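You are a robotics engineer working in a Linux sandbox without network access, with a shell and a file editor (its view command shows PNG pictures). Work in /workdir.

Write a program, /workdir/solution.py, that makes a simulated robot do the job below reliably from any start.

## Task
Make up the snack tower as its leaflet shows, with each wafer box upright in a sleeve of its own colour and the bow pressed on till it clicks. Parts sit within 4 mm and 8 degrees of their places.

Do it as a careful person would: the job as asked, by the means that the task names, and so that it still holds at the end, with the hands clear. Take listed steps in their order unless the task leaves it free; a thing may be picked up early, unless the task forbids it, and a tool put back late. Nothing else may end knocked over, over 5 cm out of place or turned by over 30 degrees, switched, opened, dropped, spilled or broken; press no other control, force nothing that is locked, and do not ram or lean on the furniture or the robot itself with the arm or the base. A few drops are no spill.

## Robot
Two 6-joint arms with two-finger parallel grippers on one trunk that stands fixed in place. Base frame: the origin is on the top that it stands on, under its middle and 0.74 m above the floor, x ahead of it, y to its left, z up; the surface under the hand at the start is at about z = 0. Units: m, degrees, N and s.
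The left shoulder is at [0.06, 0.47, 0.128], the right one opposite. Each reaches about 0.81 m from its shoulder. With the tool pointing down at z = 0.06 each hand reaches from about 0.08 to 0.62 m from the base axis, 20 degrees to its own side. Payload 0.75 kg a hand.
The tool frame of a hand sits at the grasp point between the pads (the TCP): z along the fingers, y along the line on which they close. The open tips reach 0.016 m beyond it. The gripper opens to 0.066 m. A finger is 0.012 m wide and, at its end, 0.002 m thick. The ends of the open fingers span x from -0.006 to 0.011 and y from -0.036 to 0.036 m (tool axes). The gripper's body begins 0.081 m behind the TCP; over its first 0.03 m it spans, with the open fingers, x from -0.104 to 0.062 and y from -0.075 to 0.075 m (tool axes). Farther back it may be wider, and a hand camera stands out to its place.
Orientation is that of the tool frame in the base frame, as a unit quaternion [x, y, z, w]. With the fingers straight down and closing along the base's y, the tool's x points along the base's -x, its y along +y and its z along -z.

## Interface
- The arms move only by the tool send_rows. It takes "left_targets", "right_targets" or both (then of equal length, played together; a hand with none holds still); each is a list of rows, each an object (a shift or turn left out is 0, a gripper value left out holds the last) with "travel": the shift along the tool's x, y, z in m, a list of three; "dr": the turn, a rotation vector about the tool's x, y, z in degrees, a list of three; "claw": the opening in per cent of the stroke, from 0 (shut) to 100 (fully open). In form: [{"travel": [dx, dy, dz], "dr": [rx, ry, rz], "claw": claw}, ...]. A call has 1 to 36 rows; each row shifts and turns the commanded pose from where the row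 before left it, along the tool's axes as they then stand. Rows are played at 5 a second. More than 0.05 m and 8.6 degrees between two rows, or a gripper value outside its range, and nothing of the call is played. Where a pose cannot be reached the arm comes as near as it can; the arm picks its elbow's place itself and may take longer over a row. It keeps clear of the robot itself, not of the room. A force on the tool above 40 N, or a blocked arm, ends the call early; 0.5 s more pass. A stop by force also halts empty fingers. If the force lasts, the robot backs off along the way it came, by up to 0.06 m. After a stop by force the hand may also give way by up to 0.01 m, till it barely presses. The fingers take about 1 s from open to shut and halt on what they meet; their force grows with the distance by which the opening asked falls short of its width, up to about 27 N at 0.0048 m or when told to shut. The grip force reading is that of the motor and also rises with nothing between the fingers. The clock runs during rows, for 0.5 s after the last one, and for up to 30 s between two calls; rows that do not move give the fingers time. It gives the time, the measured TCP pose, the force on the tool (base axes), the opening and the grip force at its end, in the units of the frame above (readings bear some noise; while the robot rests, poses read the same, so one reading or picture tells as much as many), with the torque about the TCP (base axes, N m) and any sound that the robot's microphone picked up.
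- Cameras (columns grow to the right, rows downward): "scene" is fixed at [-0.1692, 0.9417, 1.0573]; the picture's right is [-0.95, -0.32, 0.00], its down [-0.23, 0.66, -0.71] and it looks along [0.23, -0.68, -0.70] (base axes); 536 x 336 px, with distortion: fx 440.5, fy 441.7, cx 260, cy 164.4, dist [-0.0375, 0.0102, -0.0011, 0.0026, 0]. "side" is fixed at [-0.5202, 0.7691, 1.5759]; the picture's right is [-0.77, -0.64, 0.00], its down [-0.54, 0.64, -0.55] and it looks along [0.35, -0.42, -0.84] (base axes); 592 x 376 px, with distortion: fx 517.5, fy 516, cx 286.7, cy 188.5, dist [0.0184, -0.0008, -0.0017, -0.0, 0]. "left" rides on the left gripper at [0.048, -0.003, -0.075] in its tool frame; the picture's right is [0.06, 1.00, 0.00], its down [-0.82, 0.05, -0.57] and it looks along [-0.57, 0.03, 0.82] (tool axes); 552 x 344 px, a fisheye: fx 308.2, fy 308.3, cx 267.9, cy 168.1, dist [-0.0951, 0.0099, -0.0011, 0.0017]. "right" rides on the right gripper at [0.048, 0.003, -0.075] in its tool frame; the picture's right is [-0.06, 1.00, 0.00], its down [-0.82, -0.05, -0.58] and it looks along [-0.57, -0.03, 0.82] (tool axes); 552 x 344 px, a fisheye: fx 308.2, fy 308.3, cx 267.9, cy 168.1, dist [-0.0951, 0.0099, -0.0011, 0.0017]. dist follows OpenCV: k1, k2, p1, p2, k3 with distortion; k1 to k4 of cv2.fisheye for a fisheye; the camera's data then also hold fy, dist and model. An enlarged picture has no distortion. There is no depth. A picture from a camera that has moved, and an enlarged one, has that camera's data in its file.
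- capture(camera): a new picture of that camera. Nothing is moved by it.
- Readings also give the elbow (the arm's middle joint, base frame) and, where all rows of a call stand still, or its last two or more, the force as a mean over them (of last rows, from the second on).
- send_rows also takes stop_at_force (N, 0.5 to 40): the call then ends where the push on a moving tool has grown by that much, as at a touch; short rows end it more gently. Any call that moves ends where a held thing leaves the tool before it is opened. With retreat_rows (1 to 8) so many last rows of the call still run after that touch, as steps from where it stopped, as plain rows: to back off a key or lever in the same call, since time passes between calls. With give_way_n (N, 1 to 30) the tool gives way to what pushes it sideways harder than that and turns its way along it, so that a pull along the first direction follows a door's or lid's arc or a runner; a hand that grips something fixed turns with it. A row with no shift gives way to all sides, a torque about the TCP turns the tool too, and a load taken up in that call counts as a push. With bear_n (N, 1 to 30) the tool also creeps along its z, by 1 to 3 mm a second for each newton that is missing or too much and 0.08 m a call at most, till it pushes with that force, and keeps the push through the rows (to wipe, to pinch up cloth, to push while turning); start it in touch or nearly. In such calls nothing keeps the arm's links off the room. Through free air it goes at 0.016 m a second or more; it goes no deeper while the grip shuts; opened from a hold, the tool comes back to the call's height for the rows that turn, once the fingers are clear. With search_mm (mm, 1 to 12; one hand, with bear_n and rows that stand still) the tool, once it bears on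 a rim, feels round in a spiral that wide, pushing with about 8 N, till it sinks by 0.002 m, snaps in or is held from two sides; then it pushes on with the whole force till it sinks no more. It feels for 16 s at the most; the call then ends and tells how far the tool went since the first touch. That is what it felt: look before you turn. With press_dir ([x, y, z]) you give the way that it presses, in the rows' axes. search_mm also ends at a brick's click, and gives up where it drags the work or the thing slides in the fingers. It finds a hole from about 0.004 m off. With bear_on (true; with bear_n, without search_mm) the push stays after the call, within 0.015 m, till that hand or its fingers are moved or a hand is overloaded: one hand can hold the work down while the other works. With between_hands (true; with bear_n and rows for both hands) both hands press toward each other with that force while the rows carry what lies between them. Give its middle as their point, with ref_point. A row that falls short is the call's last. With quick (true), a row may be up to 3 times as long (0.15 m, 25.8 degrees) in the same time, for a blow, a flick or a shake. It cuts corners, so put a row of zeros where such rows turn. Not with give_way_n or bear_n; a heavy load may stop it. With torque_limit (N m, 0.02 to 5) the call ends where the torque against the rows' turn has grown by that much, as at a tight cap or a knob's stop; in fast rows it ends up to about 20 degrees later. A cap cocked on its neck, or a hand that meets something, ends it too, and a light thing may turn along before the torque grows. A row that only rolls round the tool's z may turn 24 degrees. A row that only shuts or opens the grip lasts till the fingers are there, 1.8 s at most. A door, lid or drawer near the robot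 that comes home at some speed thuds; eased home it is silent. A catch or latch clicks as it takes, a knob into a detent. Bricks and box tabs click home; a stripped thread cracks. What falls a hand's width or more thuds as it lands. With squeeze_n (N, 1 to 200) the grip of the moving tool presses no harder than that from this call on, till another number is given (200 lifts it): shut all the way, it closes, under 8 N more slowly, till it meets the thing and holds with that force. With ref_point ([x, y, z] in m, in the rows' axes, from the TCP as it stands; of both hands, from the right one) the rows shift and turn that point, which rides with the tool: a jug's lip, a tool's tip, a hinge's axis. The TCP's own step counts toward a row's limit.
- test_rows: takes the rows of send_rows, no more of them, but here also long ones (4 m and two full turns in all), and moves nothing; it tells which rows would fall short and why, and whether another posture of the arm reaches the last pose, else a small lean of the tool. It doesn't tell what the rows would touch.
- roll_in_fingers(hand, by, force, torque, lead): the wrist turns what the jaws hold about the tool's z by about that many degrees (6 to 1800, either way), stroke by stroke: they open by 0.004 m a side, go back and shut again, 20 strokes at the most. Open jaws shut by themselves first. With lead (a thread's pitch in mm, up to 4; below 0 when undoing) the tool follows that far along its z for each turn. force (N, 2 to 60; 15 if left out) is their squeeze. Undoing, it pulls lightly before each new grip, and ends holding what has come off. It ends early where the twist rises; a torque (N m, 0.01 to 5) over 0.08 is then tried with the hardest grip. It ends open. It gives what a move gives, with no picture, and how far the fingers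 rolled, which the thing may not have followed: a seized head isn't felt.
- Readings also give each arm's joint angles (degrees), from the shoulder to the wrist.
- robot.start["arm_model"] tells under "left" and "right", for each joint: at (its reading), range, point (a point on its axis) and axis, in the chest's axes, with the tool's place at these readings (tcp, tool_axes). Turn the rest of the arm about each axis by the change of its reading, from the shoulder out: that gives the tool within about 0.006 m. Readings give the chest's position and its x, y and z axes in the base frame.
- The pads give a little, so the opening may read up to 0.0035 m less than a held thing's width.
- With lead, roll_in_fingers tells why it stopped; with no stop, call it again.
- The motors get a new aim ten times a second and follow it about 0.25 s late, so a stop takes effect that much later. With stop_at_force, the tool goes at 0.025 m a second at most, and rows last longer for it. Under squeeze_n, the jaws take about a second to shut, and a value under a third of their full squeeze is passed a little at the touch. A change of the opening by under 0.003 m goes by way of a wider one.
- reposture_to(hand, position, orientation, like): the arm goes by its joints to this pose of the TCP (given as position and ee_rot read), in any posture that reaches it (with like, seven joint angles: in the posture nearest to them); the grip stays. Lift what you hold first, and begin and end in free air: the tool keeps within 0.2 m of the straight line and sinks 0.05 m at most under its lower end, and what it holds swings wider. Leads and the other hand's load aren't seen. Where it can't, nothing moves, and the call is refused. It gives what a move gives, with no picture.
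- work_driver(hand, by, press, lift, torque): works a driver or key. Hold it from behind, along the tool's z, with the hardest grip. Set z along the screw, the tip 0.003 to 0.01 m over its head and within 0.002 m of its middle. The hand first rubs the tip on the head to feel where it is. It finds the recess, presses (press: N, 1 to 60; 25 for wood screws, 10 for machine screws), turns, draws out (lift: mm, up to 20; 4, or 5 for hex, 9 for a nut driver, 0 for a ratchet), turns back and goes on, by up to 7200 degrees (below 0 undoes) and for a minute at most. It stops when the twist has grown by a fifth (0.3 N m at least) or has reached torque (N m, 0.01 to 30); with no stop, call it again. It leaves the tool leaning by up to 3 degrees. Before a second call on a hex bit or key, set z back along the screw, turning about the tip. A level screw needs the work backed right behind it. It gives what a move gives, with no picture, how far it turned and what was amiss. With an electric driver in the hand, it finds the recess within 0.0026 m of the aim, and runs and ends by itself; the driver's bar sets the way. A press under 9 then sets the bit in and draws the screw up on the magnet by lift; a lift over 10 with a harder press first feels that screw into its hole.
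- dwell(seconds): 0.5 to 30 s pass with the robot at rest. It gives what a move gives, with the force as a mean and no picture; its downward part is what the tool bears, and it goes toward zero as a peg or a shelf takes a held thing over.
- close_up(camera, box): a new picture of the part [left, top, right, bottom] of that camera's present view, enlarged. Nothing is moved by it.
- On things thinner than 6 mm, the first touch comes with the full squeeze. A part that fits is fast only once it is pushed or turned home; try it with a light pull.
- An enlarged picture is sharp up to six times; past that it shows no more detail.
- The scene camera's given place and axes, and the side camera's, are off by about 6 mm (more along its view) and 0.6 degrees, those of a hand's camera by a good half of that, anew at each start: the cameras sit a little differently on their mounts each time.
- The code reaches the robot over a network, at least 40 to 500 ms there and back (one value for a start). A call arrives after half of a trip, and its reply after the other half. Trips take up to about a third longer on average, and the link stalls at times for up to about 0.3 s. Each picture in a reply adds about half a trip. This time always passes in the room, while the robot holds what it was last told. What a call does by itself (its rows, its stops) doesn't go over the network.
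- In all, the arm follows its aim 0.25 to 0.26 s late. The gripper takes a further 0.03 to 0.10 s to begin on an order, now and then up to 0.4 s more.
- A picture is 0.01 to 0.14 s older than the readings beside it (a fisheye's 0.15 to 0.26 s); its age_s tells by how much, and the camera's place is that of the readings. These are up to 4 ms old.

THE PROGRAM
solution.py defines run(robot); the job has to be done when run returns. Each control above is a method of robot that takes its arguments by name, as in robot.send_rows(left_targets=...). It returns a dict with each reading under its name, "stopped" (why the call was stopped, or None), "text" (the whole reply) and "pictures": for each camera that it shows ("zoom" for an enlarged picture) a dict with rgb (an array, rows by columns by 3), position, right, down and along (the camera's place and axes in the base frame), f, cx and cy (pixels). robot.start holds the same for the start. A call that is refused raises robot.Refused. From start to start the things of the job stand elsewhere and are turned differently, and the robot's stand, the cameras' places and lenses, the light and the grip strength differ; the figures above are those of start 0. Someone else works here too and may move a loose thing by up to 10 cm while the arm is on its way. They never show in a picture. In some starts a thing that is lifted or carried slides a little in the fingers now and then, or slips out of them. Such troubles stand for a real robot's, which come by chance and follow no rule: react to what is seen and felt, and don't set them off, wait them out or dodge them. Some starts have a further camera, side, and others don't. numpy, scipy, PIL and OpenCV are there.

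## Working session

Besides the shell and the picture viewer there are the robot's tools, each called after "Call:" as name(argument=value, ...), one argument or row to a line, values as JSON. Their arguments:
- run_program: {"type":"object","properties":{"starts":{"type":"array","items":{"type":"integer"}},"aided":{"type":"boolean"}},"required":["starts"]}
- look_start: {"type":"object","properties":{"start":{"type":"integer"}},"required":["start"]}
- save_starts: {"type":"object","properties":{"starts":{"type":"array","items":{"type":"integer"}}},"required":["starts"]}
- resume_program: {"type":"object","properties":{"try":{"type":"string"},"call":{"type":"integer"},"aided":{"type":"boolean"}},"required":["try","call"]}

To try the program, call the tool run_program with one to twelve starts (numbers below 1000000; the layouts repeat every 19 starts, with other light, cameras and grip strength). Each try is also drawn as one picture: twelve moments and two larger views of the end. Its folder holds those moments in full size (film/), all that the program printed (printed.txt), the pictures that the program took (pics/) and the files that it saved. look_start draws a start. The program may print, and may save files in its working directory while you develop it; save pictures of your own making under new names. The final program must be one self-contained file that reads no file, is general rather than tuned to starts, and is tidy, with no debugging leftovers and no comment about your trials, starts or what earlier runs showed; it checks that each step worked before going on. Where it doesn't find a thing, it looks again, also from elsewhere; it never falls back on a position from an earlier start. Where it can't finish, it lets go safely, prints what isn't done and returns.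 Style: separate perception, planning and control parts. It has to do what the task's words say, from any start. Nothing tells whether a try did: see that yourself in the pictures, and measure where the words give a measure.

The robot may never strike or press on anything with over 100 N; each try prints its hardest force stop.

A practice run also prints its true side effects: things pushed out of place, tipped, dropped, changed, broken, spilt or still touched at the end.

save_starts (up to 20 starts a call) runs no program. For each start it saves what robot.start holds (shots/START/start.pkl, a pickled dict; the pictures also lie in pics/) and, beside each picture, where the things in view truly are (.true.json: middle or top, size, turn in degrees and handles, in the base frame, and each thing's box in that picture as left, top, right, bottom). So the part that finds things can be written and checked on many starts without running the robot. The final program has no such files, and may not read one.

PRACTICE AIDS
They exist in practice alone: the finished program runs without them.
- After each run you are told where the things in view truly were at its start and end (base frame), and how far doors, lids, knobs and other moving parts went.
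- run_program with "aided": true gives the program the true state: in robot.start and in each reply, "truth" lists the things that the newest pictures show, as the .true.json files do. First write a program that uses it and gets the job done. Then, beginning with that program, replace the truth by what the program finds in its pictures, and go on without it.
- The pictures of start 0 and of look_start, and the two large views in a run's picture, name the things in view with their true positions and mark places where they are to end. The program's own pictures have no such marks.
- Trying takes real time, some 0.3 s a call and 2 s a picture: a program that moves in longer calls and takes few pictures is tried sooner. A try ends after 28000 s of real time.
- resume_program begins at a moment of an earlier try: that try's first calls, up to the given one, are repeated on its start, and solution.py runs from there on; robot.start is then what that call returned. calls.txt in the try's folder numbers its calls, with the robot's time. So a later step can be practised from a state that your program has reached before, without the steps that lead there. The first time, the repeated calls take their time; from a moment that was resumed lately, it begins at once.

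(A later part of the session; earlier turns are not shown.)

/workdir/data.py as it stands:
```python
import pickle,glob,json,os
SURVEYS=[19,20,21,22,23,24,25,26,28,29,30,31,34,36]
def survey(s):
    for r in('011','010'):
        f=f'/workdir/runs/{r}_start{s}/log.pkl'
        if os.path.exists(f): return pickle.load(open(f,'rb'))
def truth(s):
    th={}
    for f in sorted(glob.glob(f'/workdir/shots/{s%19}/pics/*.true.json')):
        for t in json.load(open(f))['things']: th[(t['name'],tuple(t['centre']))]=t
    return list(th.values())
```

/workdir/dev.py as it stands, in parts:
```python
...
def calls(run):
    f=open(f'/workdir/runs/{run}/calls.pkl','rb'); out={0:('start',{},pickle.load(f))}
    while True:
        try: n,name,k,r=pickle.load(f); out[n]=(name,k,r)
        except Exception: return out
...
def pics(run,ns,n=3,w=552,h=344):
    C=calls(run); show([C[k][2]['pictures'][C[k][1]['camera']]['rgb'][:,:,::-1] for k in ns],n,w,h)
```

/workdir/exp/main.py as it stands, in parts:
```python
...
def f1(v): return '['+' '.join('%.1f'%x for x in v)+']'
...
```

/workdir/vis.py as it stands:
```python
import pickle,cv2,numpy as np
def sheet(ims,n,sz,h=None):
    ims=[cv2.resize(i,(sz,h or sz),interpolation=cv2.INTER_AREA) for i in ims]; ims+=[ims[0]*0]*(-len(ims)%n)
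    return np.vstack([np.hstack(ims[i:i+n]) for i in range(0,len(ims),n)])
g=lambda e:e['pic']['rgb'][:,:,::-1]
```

Call:
run_program(
  starts=[68,71,58,59,51,60],
)

```text
start 68: the program ran to its end; ended at 1491 s after 713 calls; force stops 0; side effects: cc yellow cloth was pushed out of place; st bow is still touched; picture: runs/021_start68/film.png
truly, at the start (base frame, m): tower base middle [0.218, -0.018, 0.073], turned -117.0 degrees; wafer box middle [0.37, 0.271, 0.057], turned -114.0 degrees; wafer box middle [0.178, 0.358, 0.02], turned -10.0 degrees; wafer box middle [0.09, 0.171, 0.048], turned -21.0 degrees; wafer box middle [0.194, 0.423, 0.008], turned 165.0 degrees; wafer box middle [0.427, 0.058, 0.057], turned -124.0 degrees; wafer box middle [0.5, 0.278, 0.048], turned 71.0 degrees; upper tier middle [0.364, -0.26, 0.046], turned -90.0 degrees; sweet tube middle [0.151, -0.368, 0.038], turned 90.0 degrees; sweet tube middle [0.307, -0.378, 0.038], turned 107.0 degrees; sweet tube middle [0.081, -0.268, 0.038], turned 33.0 degrees; sweet tube middle [0.223, -0.373, 0.038], turned -70.0 degrees; ribbon bow middle [0.285, 0.21, 0.033], turned 123.0 degrees; tower kit board middle [0.309, -0.035, 0.011], turned -90.0 degrees; tower leaflet middle [0.581, -0.044, 0.133], turned -89.0 degrees; yellow duster middle [0.364, 0.435, 0.014]
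truly, at the end (base frame, m): tower base middle [0.218, -0.018, 0.073], turned -117.0 degrees; wafer box middle [0.271, 0.016, 0.065], turned -57.0 degrees; wafer box middle [0.214, 0.046, 0.065], turned -177.0 degrees; wafer box middle [0.161, 0.011, 0.065], turned -117.0 degrees; wafer box middle [0.274, -0.047, 0.065], turned -118.0 degrees; wafer box middle [0.22, -0.082, 0.065], turned -176.0 degrees; wafer box middle [0.164, -0.052, 0.065], turned -57.0 degrees; upper tier middle [0.218, -0.018, 0.156], turned -118.0 degrees; sweet tube middle [0.151, -0.368, 0.038], turned 90.0 degrees; sweet tube middle [0.307, -0.378, 0.038], turned 107.0 degrees; sweet tube middle [0.081, -0.268, 0.038], turned 33.0 degrees; sweet tube middle [0.223, -0.373, 0.038], turned -70.0 degrees; ribbon bow middle [0.183, 0.458, 0.024], turned -68.0 degrees; yellow duster middle [0.267, 0.461, 0.022]; red dishcloth middle [0.398, -0.514, 0.019]

start 71: the program ran to its end; ended at 1395 s after 685 calls; force stops 0; side effects: none; picture: runs/021_start71/film.png
truly, at the start (base frame, m): tower base middle [0.224, 0.015, 0.073], turned -90.0 degrees; wafer box middle [0.384, 0.333, 0.057], turned -163.0 degrees; wafer box middle [0.15, 0.143, 0.057], turned -19.0 degrees; wafer box middle [0.305, 0.271, 0.057], turned 160.0 degrees; wafer box middle [0.046, 0.154, 0.048], turned 14.0 degrees; wafer box middle [0.396, 0.183, 0.057], turned -95.0 degrees; wafer box middle [0.396, 0.059, 0.057], turned -13.0 degrees; upper tier middle [0.314, -0.21, 0.046], turned -90.0 degrees; sweet tube middle [0.195, -0.235, 0.047], turned -101.0 degrees; sweet tube middle [0.02, -0.197, 0.038], turned -114.0 degrees; sweet tube middle [0.154, -0.374, 0.038], turned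 -154.0 degrees; sweet tube middle [0.131, -0.35, 0.011], turned 1.0 degrees; ribbon bow middle [0.045, 0.258, 0.024], turned 164.0 degrees; red dishcloth middle [0.348, -0.464, 0.019]; yellow duster middle [0.315, 0.485, 0.014]; tower kit board middle [0.259, 0.015, 0.011], turned -90.0 degrees
truly, at the end (base frame, m): tower base middle [0.224, 0.015, 0.073], turned -90.0 degrees; wafer box middle [0.256, 0.071, 0.065], turned 150.0 degrees; wafer box middle [0.192, -0.041, 0.065], turned 150.0 degrees; wafer box middle [0.161, 0.016, 0.065], turned 90.0 degrees; wafer box middle [0.192, 0.071, 0.065], turned 30.0 degrees; wafer box middle [0.257, -0.04, 0.065], turned -150.0 degrees; wafer box middle [0.288, 0.015, 0.065], turned 90.0 degrees; upper tier middle [0.224, 0.015, 0.156], turned -177.0 degrees; sweet tube middle [0.192, -0.02, 0.162], turned -112.0 degrees; sweet tube middle [0.258, -0.016, 0.162], turned 98.0 degrees; sweet tube middle [0.189, 0.047, 0.162], turned 110.0 degrees; sweet tube middle [0.255, 0.05, 0.162], turned -120.0 degrees; ribbon bow middle [0.224, 0.015, 0.205], turned -44.0 degrees; yellow duster middle [0.315, 0.485, 0.014]; red dishcloth middle [0.348, -0.464, 0.019]

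start 58: the program ran to its end; ended at 1135 s after 622 calls; force stops 0; side effects: none; picture: runs/021_start58/film.png
truly, at the start (base frame, m): tower base middle [0.274, -0.035, 0.073], turned -90.0 degrees; wafer box middle [0.087, 0.205, 0.022], turned 7.0 degrees; wafer box middle [0.075, 0.255, 0.008], turned -89.0 degrees; wafer box middle [0.538, 0.292, 0.008], turned -83.0 degrees; wafer box middle [0.421, -0.019, 0.057], turned -100.0 degrees; wafer box middle [0.422, 0.356, 0.01], turned 165.0 degrees; wafer box middle [0.071, 0.105, 0.008], turned 107.0 degrees; upper tier middle [0.392, -0.343, 0.046], turned 92.0 degrees; sweet tube middle [0.278, 0.104, 0.047], turned -162.0 degrees; sweet tube middle [0.069, -0.165, 0.038], turned -60.0 degrees; sweet tube middle [0.425, -0.069, 0.047], turned -120.0 degrees; sweet tube middle [0.114, -0.317, 0.038], turned 38.0 degrees; ribbon bow middle [0.373, 0.15, 0.033], turned -154.0 degrees; tower kit board middle [0.309, -0.035, 0.011], turned -90.0 degrees; tower leaflet middle [0.579, -0.004, 0.133], turned -90.0 degrees; yellow duster middle [0.365, 0.435, 0.013]
truly, at the end (base frame, m): tower base middle [0.274, -0.036, 0.073], turned -90.0 degrees; wafer box middle [0.209, -0.036, 0.065], turned -90.0 degrees; wafer box middle [0.242, -0.092, 0.065], turned -30.0 degrees; wafer box middle [0.306, -0.092, 0.065], turned -150.0 degrees; wafer box middle [0.242, 0.02, 0.065], turned -150.0 degrees; wafer box middle [0.306, 0.019, 0.065], turned 150.0 degrees; wafer box middle [0.337, -0.037, 0.065], turned -90.0 degrees; upper tier middle [0.273, -0.036, 0.156], turned -90.0 degrees; sweet tube middle [0.24, -0.003, 0.162], turned -156.0 degrees; sweet tube middle [0.306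, -0.069, 0.162], turned -144.0 degrees; sweet tube middle [0.24, -0.07, 0.162], turned -119.0 degrees; sweet tube middle [0.306, -0.003, 0.162], turned 140.0 degrees; ribbon bow middle [0.273, -0.036, 0.205], turned -51.0 degrees; yellow duster middle [0.361, 0.436, 0.013]; red dishcloth middle [0.398, -0.514, 0.019]

start 59: the program ran to its end; ended at 1213 s after 684 calls; force stops 0; side effects: none; picture: runs/021_start59/film.png
truly, at the start (base frame, m): tower base middle [0.353, -0.012, 0.073], turned -85.0 degrees; wafer box middle [0.339, 0.401, 0.009], turned -177.0 degrees; wafer box middle [0.402, 0.274, 0.057], turned -47.0 degrees; wafer box middle [0.491, 0.233, 0.057], turned -128.0 degrees; wafer box middle [0.397, 0.13, 0.057], turned -102.0 degrees; wafer box middle [0.328, 0.194, 0.057], turned -94.0 degrees; wafer box middle [0.137, 0.278, 0.048], turned -104.0 degrees; upper tier middle [0.414, -0.21, 0.046], turned -90.0 degrees; sweet tube middle [0.154, -0.251, 0.038], turned 114.0 degrees; sweet tube middle [0.201, -0.327, 0.038], turned 89.0 degrees; sweet tube middle [0.37, -0.327, 0.038], turned -144.0 degrees; sweet tube middle [0.226, -0.217, 0.047], turned -34.0 degrees; ribbon bow middle [0.591, 0.326, 0.024], turned 50.0 degrees; tower kit board middle [0.359, 0.015, 0.011], turned -90.0 degrees; yellow duster middle [0.415, 0.485, 0.013]; tower leaflet middle [0.631, 0.001, 0.133], turned -92.0 degrees
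truly, at the end (base frame, m): tower base middle [0.353, -0.013, 0.073], turned -86.0 degrees; wafer box middle [0.389, -0.065, 0.065], turned -146.0 degrees; wafer box middle [0.317, 0.04, 0.065], turned -146.0 degrees; wafer box middle [0.29, -0.018, 0.065], turned -85.0 degrees; wafer box middle [0.325, -0.07, 0.065], turned -26.0 degrees; wafer box middle [0.382, 0.045, 0.065], turned 154.0 degrees; wafer box middle [0.417, -0.008, 0.065], turned 94.0 degrees; upper tier middle [0.353, -0.013, 0.156], turned -177.0 degrees; sweet tube middle [0.318, 0.018, 0.162], turned 161.0 degrees; sweet tube middle [0.384, 0.022, 0.162], turned 130.0 degrees; sweet tube middle [0.388, -0.044, 0.162], turned -57.0 degrees; sweet tube middle [0.322, -0.048, 0.162], turned -50.0 degrees; ribbon bow middle [0.353, -0.013, 0.205], turned 15.0 degrees; yellow duster middle [0.415, 0.485, 0.013]; red dishcloth middle [0.448, -0.464, 0.019]; orange t-shirt middle [0.12, -0.746, 0.026]

start 51: the program ran to its end; ended at 2068 s after 1078 calls; force stops 0; side effects: none; picture: runs/021_start51/film.png
truly, at the start (base frame, m): tower base middle [0.272, 0.006, 0.073], turned -121.0 degrees; wafer box middle [0.141, 0.369, 0.048], turned 9.0 degrees; wafer box middle [0.027, 0.179, 0.048], turned 25.0 degrees; wafer box middle [0.217, 0.175, 0.057], turned -14.0 degrees; wafer box middle [-0.055, 0.126, 0.048], turned -97.0 degrees; wafer box middle [0.206, 0.335, 0.048], turned 103.0 degrees; wafer box middle [0.373, 0.368, 0.01], turned 163.0 degrees; upper tier middle [0.337, -0.224, 0.046], turned 93.0 degrees; sweet tube middle [0.239, -0.425, 0.038], turned -63.0 degrees; sweet tube middle [0.17, -0.373, 0.038], turned -64.0 degrees; sweet tube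 middle [0.116, -0.259, 0.047], turned -70.0 degrees; sweet tube middle [0.032, -0.306, 0.038], turned 13.0 degrees; ribbon bow middle [0.512, 0.224, 0.024], turned 90.0 degrees; red dishcloth middle [0.348, -0.514, 0.019]; yellow duster middle [0.315, 0.435, 0.013]; tower kit board middle [0.259, -0.035, 0.011], turned -90.0 degrees
truly, at the end (base frame, m): tower base middle [0.272, 0.005, 0.073], turned -120.0 degrees; wafer box middle [0.271, -0.06, 0.065], turned 180.0 degrees; wafer box middle [0.217, -0.027, 0.065], turned -60.0 degrees; wafer box middle [0.327, 0.036, 0.065], turned -60.0 degrees; wafer box middle [0.273, 0.068, 0.065], turned 180.0 degrees; wafer box middle [0.216, 0.037, 0.065], turned 60.0 degrees; wafer box middle [0.327, -0.027, 0.065], turned 60.0 degrees; upper tier middle [0.272, 0.004, 0.156], turned -120.0 degrees; sweet tube middle [0.226, -0.007, 0.162], turned 169.0 degrees; sweet tube middle [0.26, 0.051, 0.162], turned 144.0 degrees; sweet tube middle [0.284, -0.041, 0.162], turned 45.0 degrees; sweet tube middle [0.317, 0.016, 0.162], turned -46.0 degrees; ribbon bow middle [0.272, 0.004, 0.205], turned 82.0 degrees; yellow duster middle [0.315, 0.435, 0.013]; red dishcloth middle [0.348, -0.514, 0.019]

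start 60: the program ran to its end; ended at 1200 s after 648 calls; force stops 0; side effects: none; picture: runs/021_start60/film.png
truly, at the start (base frame, m): tower base middle [0.274, -0.035, 0.073], turned -90.0 degrees; wafer box middle [0.411, 0.047, 0.057], turned -174.0 degrees; wafer box middle [0.122, 0.21, 0.013], turned 151.0 degrees; wafer box middle [0.048, 0.243, 0.008], turned -47.0 degrees; wafer box middle [0.179, 0.145, 0.057], turned 29.0 degrees; wafer box middle [0.515, 0.239, 0.048], turned 57.0 degrees; wafer box middle [0.393, 0.102, 0.057], turned 53.0 degrees; upper tier middle [0.364, -0.26, 0.046], turned -90.0 degrees; sweet tube middle [0.228, 0.098, 0.047], turned 103.0 degrees; sweet tube middle [0.191, -0.408, 0.011], turned -1.0 degrees; sweet tube middle [0.438, -0.128, 0.047], turned -127.0 degrees; sweet tube middle [0.115, -0.144, 0.038], turned -126.0 degrees; ribbon bow middle [0.422, -0.052, 0.033], turned -2.0 degrees; tower kit board middle [0.309, -0.035, 0.011], turned -90.0 degrees; tower leaflet middle [0.579, -0.029, 0.133], turned -92.0 degrees; yellow duster middle [0.365, 0.435, 0.014]
truly, at the end (base frame, m): tower base middle [0.274, -0.036, 0.073], turned -90.0 degrees; wafer box middle [0.21, -0.036, 0.065], turned 90.0 degrees; wafer box middle [0.242, -0.091, 0.065], turned -30.0 degrees; wafer box middle [0.306, -0.091, 0.065], turned 29.0 degrees; wafer box middle [0.337, -0.037, 0.065], turned -90.0 degrees; wafer box middle [0.305, 0.02, 0.065], turned 150.0 degrees; wafer box middle [0.242, 0.02, 0.065], turned 30.0 degrees; upper tier middle [0.274, -0.037, 0.156], turned 0.0 degrees; sweet tube middle [0.241, -0.004, 0.162], turned 129.0 degrees; sweet tube middle [0.306, -0.004,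 0.162], turned -90.0 degrees; sweet tube middle [0.307, -0.07, 0.162], turned 4.0 degrees; sweet tube middle [0.241, -0.07, 0.162], turned -160.0 degrees; ribbon bow middle [0.274, -0.037, 0.205], turned -110.0 degrees; yellow duster middle [0.365, 0.435, 0.014]; red dishcloth middle [0.398, -0.514, 0.019]
```

```bash
cd /workdir && for s in 68 71 58 59 51 60; do echo "== $s"; grep -E "PRINT|STOP|take_stock|REFUSED|END|Traceback" runs/021_start$s/log.txt | cut -c1-330; done
```

```text
== 68
#66 t155 c53 take_stock base [218.7 -17.4 8.2] -116.7; gr[176.1 360.0 17.6]L gr[191.8 425.8 11.5]L gr[500.8 282.7 47.5] or[428.3 61.1 56.5] or[88.4 170.0 47.5] or[368.9 274.1 56.5] tu[154.7 -370.6 38.0] tu[228.2 -375.3 38.0] tu[313.0 -378.6 38.0] tu[83.0 -269.3 38.0] up[369.3 -258.9 45.5] bo[283.6 211.4 32.0] missing [0, 0, 0, 0
#460 t854 c152 PRINT Trying again: the bow slipped out of the fingers. 
#502 t950 c185 take_stock base [217.8 -17.7 9.7] -117.1; tu[155.0 -369.7 38.0] tu[227.4 -373.9 38.0] tu[311.2 -377.9 38.0] tu[82.3 -268.9 38.0] missing [0, 0, 0, 0, 1] filled 111111100000
#538 t1056 c217 take_stock base [218.7 -17.8 9.3] -116.4; tu[155.4 -370.5 38.0] tu[228.1 -375.2 38.0] tu[312.8 -378.8 38.0] tu[82.0 -269.0 38.0] missing [0, 0, 0, 0, 1] filled 111111100000
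#538 t1056 c217 PRINT Trying again: no way is found to bring a bow to its place. 
#578 t1162 c244 take_stock base [218.3 -18.8 10.3] -116.6; tu[155.0 -371.5 38.0] tu[227.6 -375.0 38.0] tu[312.2 -379.0 38.0] tu[82.0 -270.9 38.0] bo[332.9 344.9 9.7] missing [0, 0, 0, 0, 0] filled 111111100000
#621 t1259 c260 PRINT Trying again: the left hand is held up. 
#663 t1352 c292 take_stock base [219.0 -17.5 8.8] -116.9; tu[156.8 -369.7 38.0] tu[229.2 -373.9 38.0] tu[314.1 -376.8 38.0] tu[82.9 -268.4 38.0] bo[179.7 469.1 18.9]L missing [0, 0, 0, 0, 0] filled 111111100000
#668 t1382 c298 PRINT Trying again: no way is found to bring a bow to its place. 
#709 t1472 c325 take_stock base [218.5 -17.1 9.2] -117.2; tu[154.5 -369.5 38.0] tu[226.9 -373.7 38.0] tu[311.3 -377.8 38.0] tu[82.4 -269.2 38.0] bo[183.5 466.3 19.1]L missing [0, 0, 0, 0, 0] filled 111111100000
#709 t1472 c327 PRINT Trying again: no way is found to bring a bow to its place. 
#713 t1491 c327 END 111111100000
== 71
#66 t149 c54 take_stock base [223.2 14.1 8.4] -90.3; gr[44.9 153.4 47.5] gr[395.9 57.2 56.5] gr[148.3 141.8 56.5] or[304.5 269.0 56.5] or[385.1 331.7 56.5] or[397.0 182.6 56.5] tu[151.0 -375.6 38.0] tu[127.3 -351.1 11.0]L tu[16.8 -196.8 38.0] tu[193.0 -235.8 47.0] up[312.5 -211.4 45.5] bo[44.3 256.6 23.0] missing [0, 0, 0, 0, 0]
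#69 t185 c55 PRINT Trying again: the green box does not show where it was. 
#110 t274 c86 take_stock base [222.1 12.8 10.0] -90.3; gr[43.6 154.8 47.5] gr[395.6 55.5 56.5] gr[148.2 141.7 56.5] or[304.9 270.7 56.5] or[385.6 333.3 56.5] or[397.1 181.6 56.5] tu[151.1 -374.3 38.0] tu[127.4 -350.8 11.3]L tu[17.4 -197.7 38.0] tu[192.4 -236.4 47.0] up[311.7 -211.4 45.5] bo[43.1 258.2 23.0] missing [0, 0, 0, 0, 
#445 t833 c163 PRINT Trying again: the tube does not show where it was. 
#486 t930 c190 take_stock base [223.2 14.6 9.7] -89.5; tu[172.3 -396.7 18.3]L missing [0, 0, 0, 0, 0] filled 111111111110
#570 t1132 c238 PRINT Trying again: the tube does not show in the fingers. 
#623 t1244 c266 take_stock base [222.3 14.4 9.6] -89.0; tu[238.1 -406.2 38.0] missing [0, 0, 0, 0, 0] filled 111111111110
#685 t1394 c292 END 111111111111
== 58
#70 t158 c58 take_stock base [276.9 -36.2 7.7] -90.7; gr[74.8 106.7 8.6]L gr[80.8 257.1 8.1]L gr[425.8 -21.8 56.5] or[545.0 289.7 9.2]L or[91.9 206.9 22.2]L or[429.4 354.6 8.7]L tu[111.8 -316.0 38.0] tu[69.4 -165.4 38.0] tu[282.6 103.6 47.0] tu[428.5 -72.3 47.0] up[391.4 -346.3 45.5] bo[378.4 148.6 32.0] missing [0, 0, 0, 0, 0] 
#622 t1135 c190 END 111111111111
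== 59
#70 t158 c58 take_stock base [360.1 -8.5 7.6] -85.3; gr[408.8 279.7 56.5] gr[142.7 283.1 47.5] gr[404.3 134.0 56.5] or[345.9 405.7 9.7]L or[334.1 198.9 56.5] or[498.6 237.1 56.5] tu[376.3 -324.7 38.0] tu[160.8 -246.9 38.0] tu[208.3 -324.3 38.0] tu[232.5 -212.7 47.0] up[421.1 -206.6 45.5] bo[599.6 330.5 23.0] missing [0, 0, 0, 0,
#352 t607 c105 PRINT Trying again: the tower base and the orange box do not show from the side. 
#404 t723 c136 take_stock base [359.0 -10.0 10.5] -86.0; tu[376.3 -324.7 38.0] tu[159.7 -248.1 38.0] tu[206.9 -324.2 38.0] tu[232.0 -213.6 47.0] up[419.7 -207.5 45.5] or[149.0 0.2 47.5] bo[601.8 329.6 14.3] missing [0, 0, 0, 0, 0] filled 011111000000
#684 t1213 c214 END 111111111111
== 51
#70 t151 c56 take_stock base [271.1 5.3 8.9] -121.1; gr[374.3 365.1 9.9]L gr[25.6 179.8 47.5] gr[-57.2 127.2 47.5] or[140.7 369.5 47.5] or[216.4 173.7 56.5] or[206.2 333.9 47.5] tu[164.1 -372.9 38.0] tu[234.0 -425.9 38.0] tu[27.8 -303.8 38.0] tu[111.6 -257.8 47.0] up[332.9 -224.8 45.5] bo[513.1 219.5 23.0] missing [0, 0, 0, 0, 0
#138 t271 c68 PRINT Trying again: the left hand is held up. 
#179 t357 c98 take_stock base [271.3 5.2 11.3] -120.6; gr[375.2 364.9 9.2]L gr[-54.7 128.9 47.5] or[143.1 370.5 47.5] or[208.4 335.0 47.5] tu[166.1 -375.3 38.0] tu[234.4 -424.8 38.0] tu[27.1 -306.1 38.0] tu[112.5 -259.6 47.0] up[333.7 -225.6 45.5] bo[513.0 222.3 23.0] missing [0, 0, 0, 0, 0] filled 001001000000
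#587 t1003 c188 PRINT Trying again: the tube does not show in the fingers. 
#640 t1124 c216 take_stock base [270.6 2.6 10.0] -121.9; tu[164.4 -373.4 38.0] tu[23.2 -300.0 38.0] missing [0, 0, 0, 0, 0] filled 111111110110
#674 t1196 c230 PRINT Trying again: the tube does not show in the fingers. 
#729 t1326 c259 take_stock base [270.6 4.1 8.3] -121.2; tu[163.4 -371.8 38.0] tu[22.6 -305.7 38.0] missing [0, 0, 0, 0, 0] filled 111111110110
#793 t1447 c280 PRINT Trying again: the tube does not show in the fingers. 
#846 t1562 c308 take_stock base [269.8 3.5 11.3] -121.9; tu[161.8 -371.2 38.0] missing [0, 0, 0, 0, 0] filled 111111110111
#882 t1638 c320 PRINT Trying again: the tube does not show in the fingers. 
#935 t1743 c347 take_stock base [270.0 5.3 12.5] -121.1; tu[163.8 -365.3 38.0] missing [0, 0, 0, 0, 0] filled 111111110111
#965 t1810 c359 PRINT Trying again: the tube does not show in the fingers. 
#1020 t1937 c388 take_stock base [269.9 2.2 13.4] -121.1; tu[161.3 -363.5 38.0] missing [0, 0, 0, 0, 0] filled 111111110111
#1078 t2068 c408 END 111111111111
== 60
#70 t156 c57 take_stock base [273.7 -35.7 7.3] -90.1; gr[121.4 209.7 13.1]L gr[178.2 145.0 56.5] gr[393.8 102.6 56.5] or[46.9 243.2 9.7]L or[517.0 240.0 47.5] or[412.4 47.2 56.5] tu[191.2 -413.1 11.6]L tu[113.6 -144.4 38.0] tu[439.3 -130.8 47.0] tu[227.4 99.4 47.0] up[365.0 -262.8 45.5] bo[423.5 -53.2 32.0] missing [0, 0, 0, 0, 
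#368 t687 c127 PRINT Trying again: the tube does not show where it was. 
#409 t772 c153 take_stock base [273.9 -37.8 7.9] -89.1; tu[191.9 -411.4 13.0]L tu[113.4 -144.1 38.0] tu[438.6 -130.1 47.0] tu[227.3 96.1 47.0] missing [0, 0, 0, 0, 0] filled 111111110000
#481 t887 c169 PRINT Trying again: the tube does not show where it was. 
#522 t974 c194 take_stock base [273.5 -37.2 6.5] -89.5; tu[191.7 -413.6 11.4]L tu[439.6 -131.1 47.0] missing [0, 0, 0, 0, 0] filled 111111111100
#648 t1200 c230 END 111111111111
```

View /workdir/runs/021_start68/film.png

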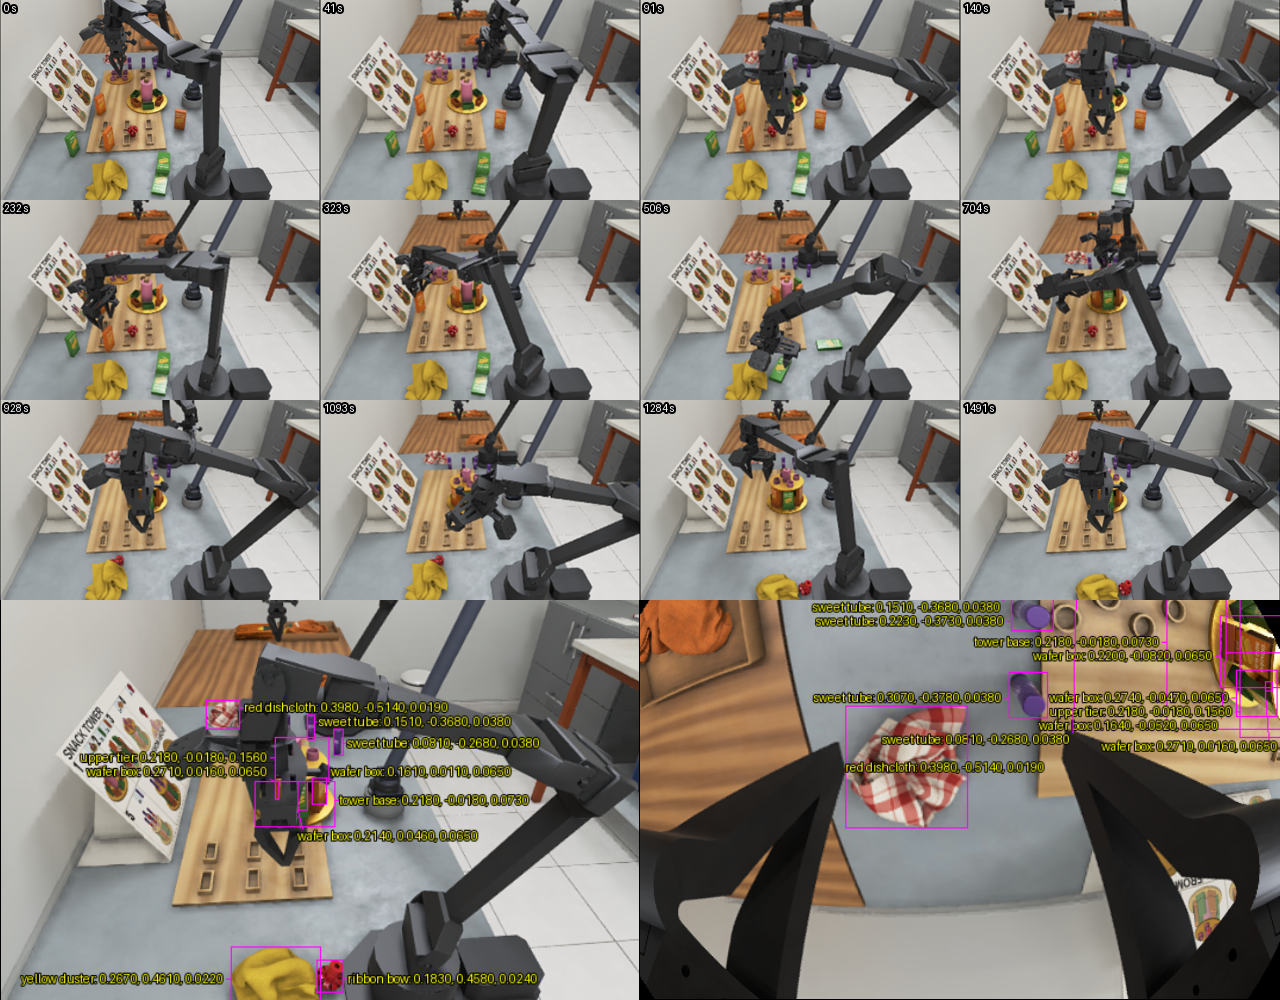

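```bash
cd /workdir && awk -F'[# ]' '$2>=425' runs/021_start68/log.txt | cut -c1-260 | grep -v review_tower | head -70
```

```text
#425 t804 c143 lower left -6.7 drift [2.2 1.4] F[-0.7 2.4 1.3]
#429 t809 c143 lower left -12.8 drift [2.3 -0.3] F[1.9 -6.9 13.8]
#432 t812 c144 find_held q0.41 n40 [-15.4 -0.0 -2.3 0.3 3.0 -0.1] from [-7.8 -0.0 4.2 0.3 4.4 -0.1]
#435 t819 c146 sight_host q0.36 n225 [-1.4 -2.5 2.1 0.9 0.2 -0.7] FAILED
#437 t825 c149 sight_host q0.52 n247 [-1.1 -2.3 3.3 0.5 0.6 -0.5]
#439 t829 c151 sight_host q0.48 n249 [-1.0 -2.0 3.8 0.6 0.8 -0.5]
#439 t829 c152 find_held q0.53 n96 [-2.6 -3.8 -8.4 5.0 -2.7 -0.7] from [-15.4 -0.0 -2.3 0.3 3.0 -0.1]
#451 t844 c152 lower left -2.3 drift [1.5 2.1] F[1.0 -2.6 10.6]
#457 t851 c152 lower left -7.7 drift [-1.3 1.3] F[0.9 -7.4 21.4]
#460 t854 c152 PRINT Trying again: the bow slipped out of the fingers. 
#466 t868 c153 SOUND heard: thud
#502 t950 c185 take_stock base [217.8 -17.7 9.7] -117.1; tu[155.0 -369.7 38.0] tu[227.4 -373.9 38.0] tu[311.2 -377.9 38.0] tu[82.3 -268.9 38.0] missing [0, 0, 0, 0, 1] filled 111111100000
#538 t1056 c217 take_stock base [218.7 -17.8 9.3] -116.4; tu[155.4 -370.5 38.0] tu[228.1 -375.2 38.0] tu[312.8 -378.8 38.0] tu[82.0 -269.0 38.0] missing [0, 0, 0, 0, 1] filled 111111100000
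#538 t1056 c217 PRINT Trying again: no way is found to bring a bow to its place. 
#578 t1162 c244 take_stock base [218.3 -18.8 10.3] -116.6; tu[155.0 -371.5 38.0] tu[227.6 -375.0 38.0] tu[312.2 -379.0 38.0] tu[82.0 -270.9 38.0] bo[332.9 344.9 9.7] missing [0, 0, 0, 0, 0] filled 111111100000
#578 t1162 c245 next_move ==== left bo[332.9 344.9 9.7] w40 lean8 cost1.0 -> [217.8 -17.6 183.4] seat
#581 t1182 c246 confirm bo[332.9 344.9 9.7] True q0.64 n34 [-0.3 0.9 -0.3 0.1 0.1 0.0]
#585 t1187 c246 lower left 0.5 drift [0.1 -0.0] F[2.2 -0.6 2.9]
#586 t1193 c246 set_fingers 0.0 -> 38.2 F12.5
#588 t1195 c247 find_held q0.52 n23 [-4.8 0.5 0.7 -0.1 -0.5 0.0] from [-0.3 0.0 -2.2 0.0 -0.1 0.0]
#590 t1201 c248 find_held q0.50 n23 [-5.4 0.5 1.7 -0.1 -0.6 0.0] from [-4.8 0.5 0.7 -0.1 -0.5 0.0]
#593 t1208 c250 sight_host q0.58 n299 [0.5 -1.9 -0.8 0.5 -0.0 -0.9]
#595 t1215 c253 sight_host q0.46 n241 [0.6 -1.5 -0.7 0.5 0.7 -0.6]
#595 t1215 c254 find_held q0.35 n99 [0.4 0.3 -4.4 -1.2 -0.8 -0.2] from [-5.4 0.5 1.7 -0.1 -0.6 0.0]
#604 t1226 c254 lower left -2.0 drift [-0.2 -0.6] F[1.6 -1.9 0.8]
#610 t1233 c254 lower left -11.1 drift [0.6 -1.2] F[2.0 -5.5 12.7]
#613 t1236 c254 find_held q0.53 n18 [-7.1 -0.2 -6.5 -1.2 -0.8 -0.2] from [-5.3 -0.2 1.8 -1.2 -0.8 -0.2]
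#616 t1243 c257 sight_host q0.57 n234 [-1.8 -5.4 5.3 0.7 -0.1 -0.7]
#618 t1250 c259 sight_host q0.46 n249 [-2.1 -5.4 5.9 0.4 0.8 -0.5]
#618 t1250 c260 find_held q0.41 n74 [1.4 0.3 -9.8 -0.9 -69.3 -1.9] from [-7.1 -0.2 -6.5 -1.2 -0.8 -0.2]
#621 t1259 c260 PRINT Trying again: the left hand is held up. 
#627 t1273 c261 SOUND heard: thud
#663 t1352 c292 take_stock base [219.0 -17.5 8.8] -116.9; tu[156.8 -369.7 38.0] tu[229.2 -373.9 38.0] tu[314.1 -376.8 38.0] tu[82.9 -268.4 38.0] bo[179.7 469.1 18.9]L missing [0, 0, 0, 0, 0] filled 111111100000
#668 t1382 c296 confirm bo[179.7 469.1 18.9]L True q0.34 n102 [5.9 0.1 -0.6 1.9 0.1 -5.1]
#668 t1382 c298 PRINT Trying again: no way is found to bring a bow to its place. 
#709 t1472 c325 confirm bo[183.7 468.9 18.4]L True q0.37 n117 [1.3 -3.1 3.6 -2.6 -0.3 -3.9]
#709 t1472 c325 take_stock base [218.5 -17.1 9.2] -117.2; tu[154.5 -369.5 38.0] tu[226.9 -373.7 38.0] tu[311.3 -377.8 38.0] tu[82.4 -269.2 38.0] bo[183.5 466.3 19.1]L missing [0, 0, 0, 0, 0] filled 111111100000
#709 t1472 c327 PRINT Trying again: no way is found to bring a bow to its place. 
#713 t1491 c327 END 111111100000
```

```bash
cd /workdir && sed -n 60,100p dev.py; cat src/f_finding.py
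```

```text
    while arm.side+'_position' not in C[m][2]: m-=1
    arm.take(C[m][2]); return arm.eye.view(Shot(r['pictures'][arm.side],arm.read,arm.opening))
def views_in(C,a,b,job): return [view_at(C,n,job) for n in range(a,b+1) if n in C and C[n][0]=='capture']
def show(ims,n=2,w=552,h=344): cv2.imwrite('/workdir/v/m.png',sheet(ims,n,w,h))
def last_state(run,n):
    return state(run,max(k for k in (int(f.split('_')[-1][:-4]) for f in glob.glob(f'/workdir/runs/{run}/state_*.pkl')) if k<=n))
def pics(run,ns,n=3,w=552,h=344):
    C=calls(run); show([C[k][2]['pictures'][C[k][1]['camera']]['rgb'][:,:,::-1] for k in ns],n,w,h)


# ======================================================================
# Perception: finding the things on the table
# ======================================================================

TABLE = np.arange(-0.14, 0.68, 0.008), np.arange(-0.56, 0.56, 0.008), (0.012, 0.04)


@dataclass(eq=False)
class Thing:
    shape: Shape
    pose: np.ndarray
    inspected: bool = False

    @property
    def solids(self):
        return self.shape.at(self.pose)

    @property
    def lying(self):
        return self.pose[2, 2] < 0.8

    @property
    def middle(self):
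        return apply(self.pose, [0, 0, (self.shape.bottom + self.shape.top) / 2])


def solids_of(things):
    return [solid for thing in things for solid in thing.solids]


def distance_from(solids, points):
    return np.min([solid.distance(points) for solid in solids] or [np.ones(len(points))], axis=0)


def match(shape, T, views):
    """How well the shape's colours show at a pose, from -1 to 1; 0 where nothing of it is seen."""
    gain, area = coverage(shape, T[None], views)
    return gain[0] / (area[0] + 1e-4)


def open_match(thing, views, others):
    """Like match, but only for those faces that no other thing hides."""
    points, normals = apply(thing.pose, thing.shape.points), thing.shape.normals @ thing.pose[:3, :3].T
    solids, gain, area = thing.solids + solids_of(other for other in others if other is not thing), 0.0, 1e-4
    for view in views:
        rays = unit(points - view.eye)
        shows = cast(solids, view.eye, rays)[0] > np.linalg.norm(points - view.eye, axis=1) - 0.002
        evidence = view.evidence[(*view.index(view.project(points)), thing.shape.colours)]
        weighted = shows * np.maximum(-(rays * normals).sum(1), 0) * evidence
        gain, area = gain + weighted.sum(), area + np.abs(weighted).sum()
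    return gain / area


def votes(colour, points, views):
    """For each point, how far the views agree that it has this colour."""
    total, count = np.zeros(len(points)), 0.7
    for view in views:
        evidence = np.float32(view.evidence[(*view.index(view.project(points)), colour)])
        total, count = total + evidence, count + np.abs(evidence)
    return total / count


def seeds(colour, views, space=TABLE):
    """Places in a grid where something of this colour may be, the likeliest first."""
    points = grid(*space)
    score = votes(colour, points, views).reshape([len(axis) for axis in space])
    score = ndimage.gaussian_filter(np.maximum(score + 0.1, 0), (1.3, 1.3, 0))
    peaks = (score == ndimage.maximum_filter(score, (4, 4, 3))) & (score > 0.04)
    return points[peaks.ravel()][np.argsort(-score[peaks])][:30]


def resting_poses(shape, seed, views):
    """For each way in which the shape can rest, its best pose near a seed."""
    shifts = np.arange(-2, 3) * 0.009
    for R in shape.rests:
        period = shape.period if R[2, 2] > 0.99 else 2 * np.pi if shape is BOW else np.pi
        steps = grid(shifts, shifts, [0], [0], [0], np.arange(0, period + 1e-6, 16 * DEG))
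        centred = seed[:2] - R[:2, 2] * (shape.bottom + shape.top) / 2
        T = best_of(shape, nudged_many(shape.resting(R, centred, BOARD_TOP / 2), steps), views)
        yield climb(shape, T, views, doubt(0.005, 8, 0.003, 0 if R[2, 2] > 0.99 else 5))[0]


def tumbled_poses(shape, seed, views):
    """The best poses near a seed for a part that may lie in any way but upside down."""
    random, count = np.random.default_rng(0), 4000
    steps = np.c_[random.normal(size=(count, 3)) * 0.01, Rotation.from_quat(random.normal(size=(count, 4))).as_rotvec()]
    poses = nudged_many(pose(seed), steps) @ pose(-UP * (shape.bottom + shape.top) / 2)
    for T in ranked(shape, poses[poses[:, 2, 2] > -0.2], views)[:5]:
        yield climb(shape, T, views, doubt(0.006, 12), 8)[0]


def refit(thing, views, others, height=0.002):
    """Fits a thing that is roughly known; one that stands upright is kept so, and near its height."""
    near = [other for other in others if norm(other.middle - thing.middle) < 0.2 and other.shape not in (BOARD, LEAFLET)]
    upright = thing.pose[2, 2] > 0.998
    spread = doubt(0.005, 8, height, 0.4) if upright else doubt(0.005, 8, 0.002, 5)
    return fit_edges(shape_edges(thing.shape, solids_of(near)), thing.pose, views, spread, (6, 4, 2),
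                     levelled(thing.pose) if upright else None)


def nearest_views(views, point):
    return sorted((view for view in views if view.shows(point)), key=lambda view: norm(view.eye - point))[:8]


def confirm(thing, views, others, height=0.002):
    """The thing as the views show it near its known pose, or None if they do not."""
    others = [other for other in others if other is not thing]
    turn_shows = thing.shape.period > 0 or thing.lying
    starts = [thing.pose] + [climb(thing.shape, thing.pose, views, doubt(shift, turn * turn_shows, 0, 0), 7, 80)[0]
                             for shift, turn in ((0.003, 4), (0.008, 12))]
    fit = max((refit(replace(thing, pose=T), views, others, height) for T in starts), key=lambda fit: fit.quality)
    seen = replace(thing, pose=fit.pose)
    return seen if fit.quality > 0.3 and fit.quality + 0.4 * open_match(seen, views, others) > 0.55 else None


def find_parts(shape, count, views, known, space=TABLE, rough_poses=resting_poses):
    """Up to `count` more things of this shape; what they cover is taken out of the views' evidence."""
    found, tried = [], np.empty((0, 3))
    for _ in range(count + 6):
        fresh = [seed for seed in (seeds(shape.colour, views, space) if len(found) < count else [])
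                 if distance_from(solids_of(known + found), seed) > 0.002
                 and np.all(np.linalg.norm(tried - seed, axis=1) > 0.02)]
        if not fresh:
            break
        showing = nearest_views(views, fresh[0])
        fits = [refit(Thing(shape, T), showing, known + found) for T in rough_poses(shape, fresh[0], showing)]
        fit = max(fits, key=lambda fit: fit.quality * coverage(shape, fit.pose[None], showing)[0][0])
        if len(showing) > 1 and fit.quality > 0.33 and match(shape, fit.pose, showing) > 0.3:
            found.append(Thing(shape, fit.pose))
            for view in views:
                view.explain(found[-1].solids)
        else:
            tried = np.vstack([tried, fresh[0]])
    return found


def print_balance(thing, views):
    """From 1, where the white print lies toward the upper end of the thing's pose, to -1 for the other end."""
    if thing.shape is TUBE:
        angle, z = grid(np.arange(36) * 10 * DEG, np.linspace(0.002, 0.011, 7)).T
        normals = np.c_[np.cos(angle), np.sin(angle), 0 * z]
        points = 0.011 * normals + np.outer(z, UP)
    else:
        points = grid([-0.008, 0.008], np.linspace(-0.017, 0.017, 18), np.linspace(0.02, 0.038, 12))
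        normals = points * [1 / 0.008, 0, 0]
    totals = np.zeros(2)
    for view in views:
        lightness = view.lab[..., 0]
        strokes = cv2.morphologyEx(lightness, cv2.MORPH_TOPHAT, np.ones((9, 9), np.uint8)) / (lightness + 20)
        ends = [apply(thing.pose, points * [1, 1, sign]) for sign in (1, -1)]
        facing = (unit(view.eye - ends[0]) * (normals @ thing.pose[:3, :3].T)).sum(1)
        weight = np.maximum(facing - 0.3, 0) * view.shows(ends[0]) * view.shows(ends[1])
        totals += [weight @ np.maximum(strokes[view.index(view.project(end))] - 0.03, 0) for end in ends]
    return (totals[0] - totals[1]) / (totals.sum() + 0.3)


def peg_turn(base, views):
    """The base looks the same every 120 degrees but for its square peg; gives the pose in which that fits too."""
    def quality(T):
        edges = shape_edges(PEG, BASE.at(T))
        return sum(fit_edges(edges, T, [view], doubt(0.002, 0.5), (4, 2)).quality for view in views)

    return max((base @ pose(R=rot_z(k * 120 * DEG)) for k in range(3)), key=quality)


def level_ground(views, board, standing):
    """Spots on the board and the table near it: x, y, z and the radius of the level ground around each."""
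    xs, ys = np.arange(-0.32, 0.33, 0.01), np.arange(-0.48, 0.49, 0.01)
    local = grid(xs, ys, [0])
    on_board = np.all(np.abs(local[:, :2]) < PLANK.half[:2], axis=1)
    local[on_board, 2] = BOARD_TOP
    points = apply(board.pose, local)
    bare = np.where(on_board, votes(WOOD, points, views), votes(GREY, points, views)) > 0
    bare |= distance_from(solids_of(standing), points + UP * 0.02) < 0.02
    bare &= (distance_from(HOLDERS, local + UP * 0.005) > 0.005) & (points[:, 0] > 0)
    radius = sum(ndimage.distance_transform_edt(np.pad((bare & side).reshape(len(xs), -1), 1))[1:-1, 1:-1]
                 for side in (on_board, ~on_board)).ravel() * 0.01 - 0.005
    return np.c_[points, radius][radius > 0.02]


def held_edges(shape, around_it):
    """A source of edges for fit_edges, without those that other solids hide or back with the same colour."""
    alike = [replace(solid, half=solid.half + 0.004, wall=0.0) for solid in around_it if solid.colour == shape.colour]
    hiding = [replace(solid, half=solid.half + 0.002 * (solid.colour == RED)) for solid in around_it
              if shape.colour == PURPLE and solid.colour in (RED, PINK)]

    def edges(view, T):
        points, directions, colours = shape_edges(shape, hiding)(view, T)
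        backed = np.isfinite([solid.hit(view.eye, unit(points - view.eye)) for solid in alike]).any(0)
        keep = ~(backed & (colours == shape.colour).any(1) & (colours == ANY).any(1))
        return points[keep], directions[keep], colours[keep]
    return edges


def find_held(shape, slip, views, around_it, spread):
    """How a held part has shifted in the fingers; all is given in the tool's axes.

    It is first looked for within the spread of its last slip, and then ever farther along and round the pads.
    """
    edges = held_edges(shape, around_it)
    best = fit_edges(edges, slip, views, spread, (10, 6, 3, 2))
    for size, enough in ((1, 0.7), (3, 0.45)):
        if best.quality < enough:
            wide = np.maximum(spread, size * np.array([0.004, 0, 0.004, 0, 6 * DEG, 0]))
            start = climb(shape, slip, views, wide, rounds=8 + size, count=100 * size)[0]
            fit = fit_edges(edges, start, views, wide, (10, 6, 3, 2), slip)
            best = fit if fit.quality > best.quality + 0.1 and fit.samples > 0.7 * best.samples else best
    return best


def find_board(views, base):
    x, y = base.pose[:2, 3]
    poses = level_poses(x + np.arange(-0.16, 0.16, 0.02), y + np.arange(-0.16, 0.16, 0.02), 0, np.radians([-10, 0, 10]))
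    T, _ = climb(BOARD, best_of(BOARD, poses, views[::2]), views[::2], doubt(0.012, 4, 0, 0))
    return fit_edges(shape_edges(Shape("plank", [PLANK])), T, views, doubt(0.02, 4, 1e-4, 0.01), (12, 6, 3))


def find_leaflet(views):
    poses = level_poses(np.arange(0.3, 0.75, 0.015), np.arange(-0.3, 0.3, 0.015), 0, np.radians([-15, 0, 15]))
    T, _ = climb(LEAFLET, best_of(LEAFLET, poses, views), views, doubt(0.008, 5, 0, 0), rounds=10)
    face = Shape("card", [block(ANY, (0.3, 0.42), -0.002, 0, (0.15, 0)).moved(CARD), DRAWINGS[0]])
    return fit_edges(shape_edges(face), T, views, doubt(0.01, 3, 1e-4, 0.01), (6, 3))
```

```bash
cd /workdir && export OMP_NUM_THREADS=1 OPENBLAS_NUM_THREADS=1 && awk -F'[# ]' '$2>=385 && $2<426' runs/021_start68/log.txt | cut -c1-260 ; python3 - <<'EOF'
exec(open('/workdir/dev.py').read())
C=calls('021_start68')
print([(n,C[n][1]['camera']) for n in range(385,470) if C[n][0]=='capture'])
for n in range(440,470):
    r=C[n][2]
    if 'left_position' in r: print(n,C[n][0],f1(np.array(r['left_position'])*1e3),r['left_gripper_width'],r['left_grasp_force'],r['left_ft_force'],r.get('heard'))
EOF
```

```text
#388 t730 c132 lower left 0.1 drift [-0.8 0.2] F[3.4 8.0 7.4]
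#389 t730 c133 find_held q0.48 n145 [-0.6 0.4 -0.8 0.5 0.0 0.1] from [-0.4 0.9 -0.8 1.1 -0.2 0.1]
#394 t744 c134 check_seated q0.62 n195 miss [-1.2 0.7 -0.2] 
#394 t744 c134 next_move ==== left bo[283.6 211.4 32.0] w40 lean-8 cost0.6 -> [217.2 -18.7 182.9] seat
#398 t755 c136 confirm bo[283.6 211.4 32.0] True q0.65 n35 [0.2 -2.5 -0.7 0.0 -0.0 0.0]
#402 t760 c136 lower left -0.5 drift [0.0 -2.1] F[1.8 -0.5 3.3]
#404 t763 c136 set_fingers 0.0 -> 38.7 F13.4
#406 t765 c136 find_held q0.50 n28 [-4.3 -0.3 2.4 -0.0 -0.5 -0.0] from [-1.5 0.0 -1.9 0.0 0.1 0.0]
#408 t773 c137 find_held q0.59 n28 [-4.7 -0.2 3.4 -0.0 -0.5 -0.0] from [-4.3 -0.3 2.4 -0.0 -0.5 -0.0]
#411 t781 c140 sight_host q0.49 n244 [1.7 -0.5 0.1 0.6 0.7 0.0]
#413 t789 c142 sight_host q0.50 n207 [2.0 -1.2 -2.1 0.3 -0.2 -0.3]
#413 t789 c143 find_held q0.51 n98 [-9.4 -2.8 0.8 0.3 4.4 -0.1] from [-4.7 -0.2 3.4 -0.0 -0.5 -0.0]
#425 t804 c143 lower left -6.7 drift [2.2 1.4] F[-0.7 2.4 1.3]
[(389, 'right'), (394, 'right'), (398, 'left'), (406, 'left'), (408, 'left'), (411, 'right'), (413, 'right'), (432, 'left'), (435, 'right'), (437, 'right'), (439, 'right'), (460, 'left'), (467, 'left'), (469, 'left')]
440 send_rows [219.0 -17.8 222.0] 0.0346 12.1 [-3.8, 11.7, -6.0] None
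441 send_rows [217.6 -18.6 221.9] 0.0347 12.0 [-0.8, 4.5, -1.4] None
442 send_rows [217.6 -18.8 221.2] 0.0347 12.2 [-4.3, 11.1, -4.9] None
443 send_rows [217.6 -18.9 221.3] 0.0347 12.2 [-2.6, 11.2, -4.1] None
444 send_rows [217.7 -19.0 221.4] 0.0347 12.4 [-2.5, 9.2, -4.6] None
445 send_rows [217.7 -19.1 221.5] 0.0347 12.2 [-3.2, 9.7, -3.2] None
446 send_rows [217.8 -19.2 221.5] 0.0347 12.2 [-2.6, 9.1, -3.6] None
447 send_rows [217.8 -19.2 221.5] 0.0347 12.5 [-1.6, 6.8, -3.7] None
448 send_rows [217.4 -16.9 214.8] 0.0346 12.3 [3.9, -13.2, 7.4] None
449 send_rows [218.1 -19.1 214.2] 0.0346 12.5 [2.8, -10.9, 9.9] None
450 send_rows [219.0 -17.6 212.6] 0.0342 12.0 [3.0, -11.3, 13.7] None
451 send_rows [219.2 -17.0 205.9] 0.0327 11.8 [1.0, -2.6, 10.6] None
452 send_rows [219.0 -16.7 204.5] 0.0322 12.0 [2.4, -10.4, 11.8] None
453 send_rows [218.0 -15.6 200.5] 0.0302 13.2 [-1.5, 2.9, 5.7] None
454 send_rows [218.0 -15.9 200.6] 0.0301 13.0 [0.3, -3.0, 14.9] None
455 send_rows [217.9 -15.8 200.5] 0.0301 12.7 [-0.2, -3.5, 17.0] None
456 send_rows [217.9 -15.7 200.5] 0.0301 13.4 [2.5, -7.0, 20.5] None
457 send_rows [217.9 -15.7 200.5] 0.0301 13.0 [0.9, -7.4, 21.4] None
458 send_rows [217.7 -15.3 200.9] 0.0301 13.5 [-0.6, -0.7, 3.1] None
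459 send_rows [217.5 -14.2 222.3] 0.0301 13.2 [-2.3, 9.3, -4.0] None
461 send_rows [217.4 -14.6 222.5] 0.0301 12.9 [-2.1, 6.4, -2.8] None
462 reposture_to [217.4 -14.6 222.4] 0.0301 12.8 [-2.3, 5.7, -2.5] None
463 send_rows [217.3 -14.7 222.4] 0.0301 12.8 [-2.2, 6.5, -2.2] None
464 send_rows [250.0 445.6 298.3] 0.0301 12.8 [4.7, -1.0, 3.6] None
465 reposture_to [249.9 445.6 298.1] 0.0301 12.4 [-0.2, 0.6, 2.7] None
466 send_rows [249.8 445.6 297.8] 0.066 0.1 [0.7, -0.5, 3.6] thud
468 send_rows [185.0 -6.3 268.3] 0.066 0.1 [-2.9, 8.6, -4.3] None
```

```bash
cd /workdir && export OMP_NUM_THREADS=1 OPENBLAS_NUM_THREADS=1 && python3 - <<'EOF'
exec(open('/workdir/dev.py').read())
pics('021_start68',[406,408,411,413,432,437,439,460,618],3,500,312)
EOF
```

```text
(no output)
```

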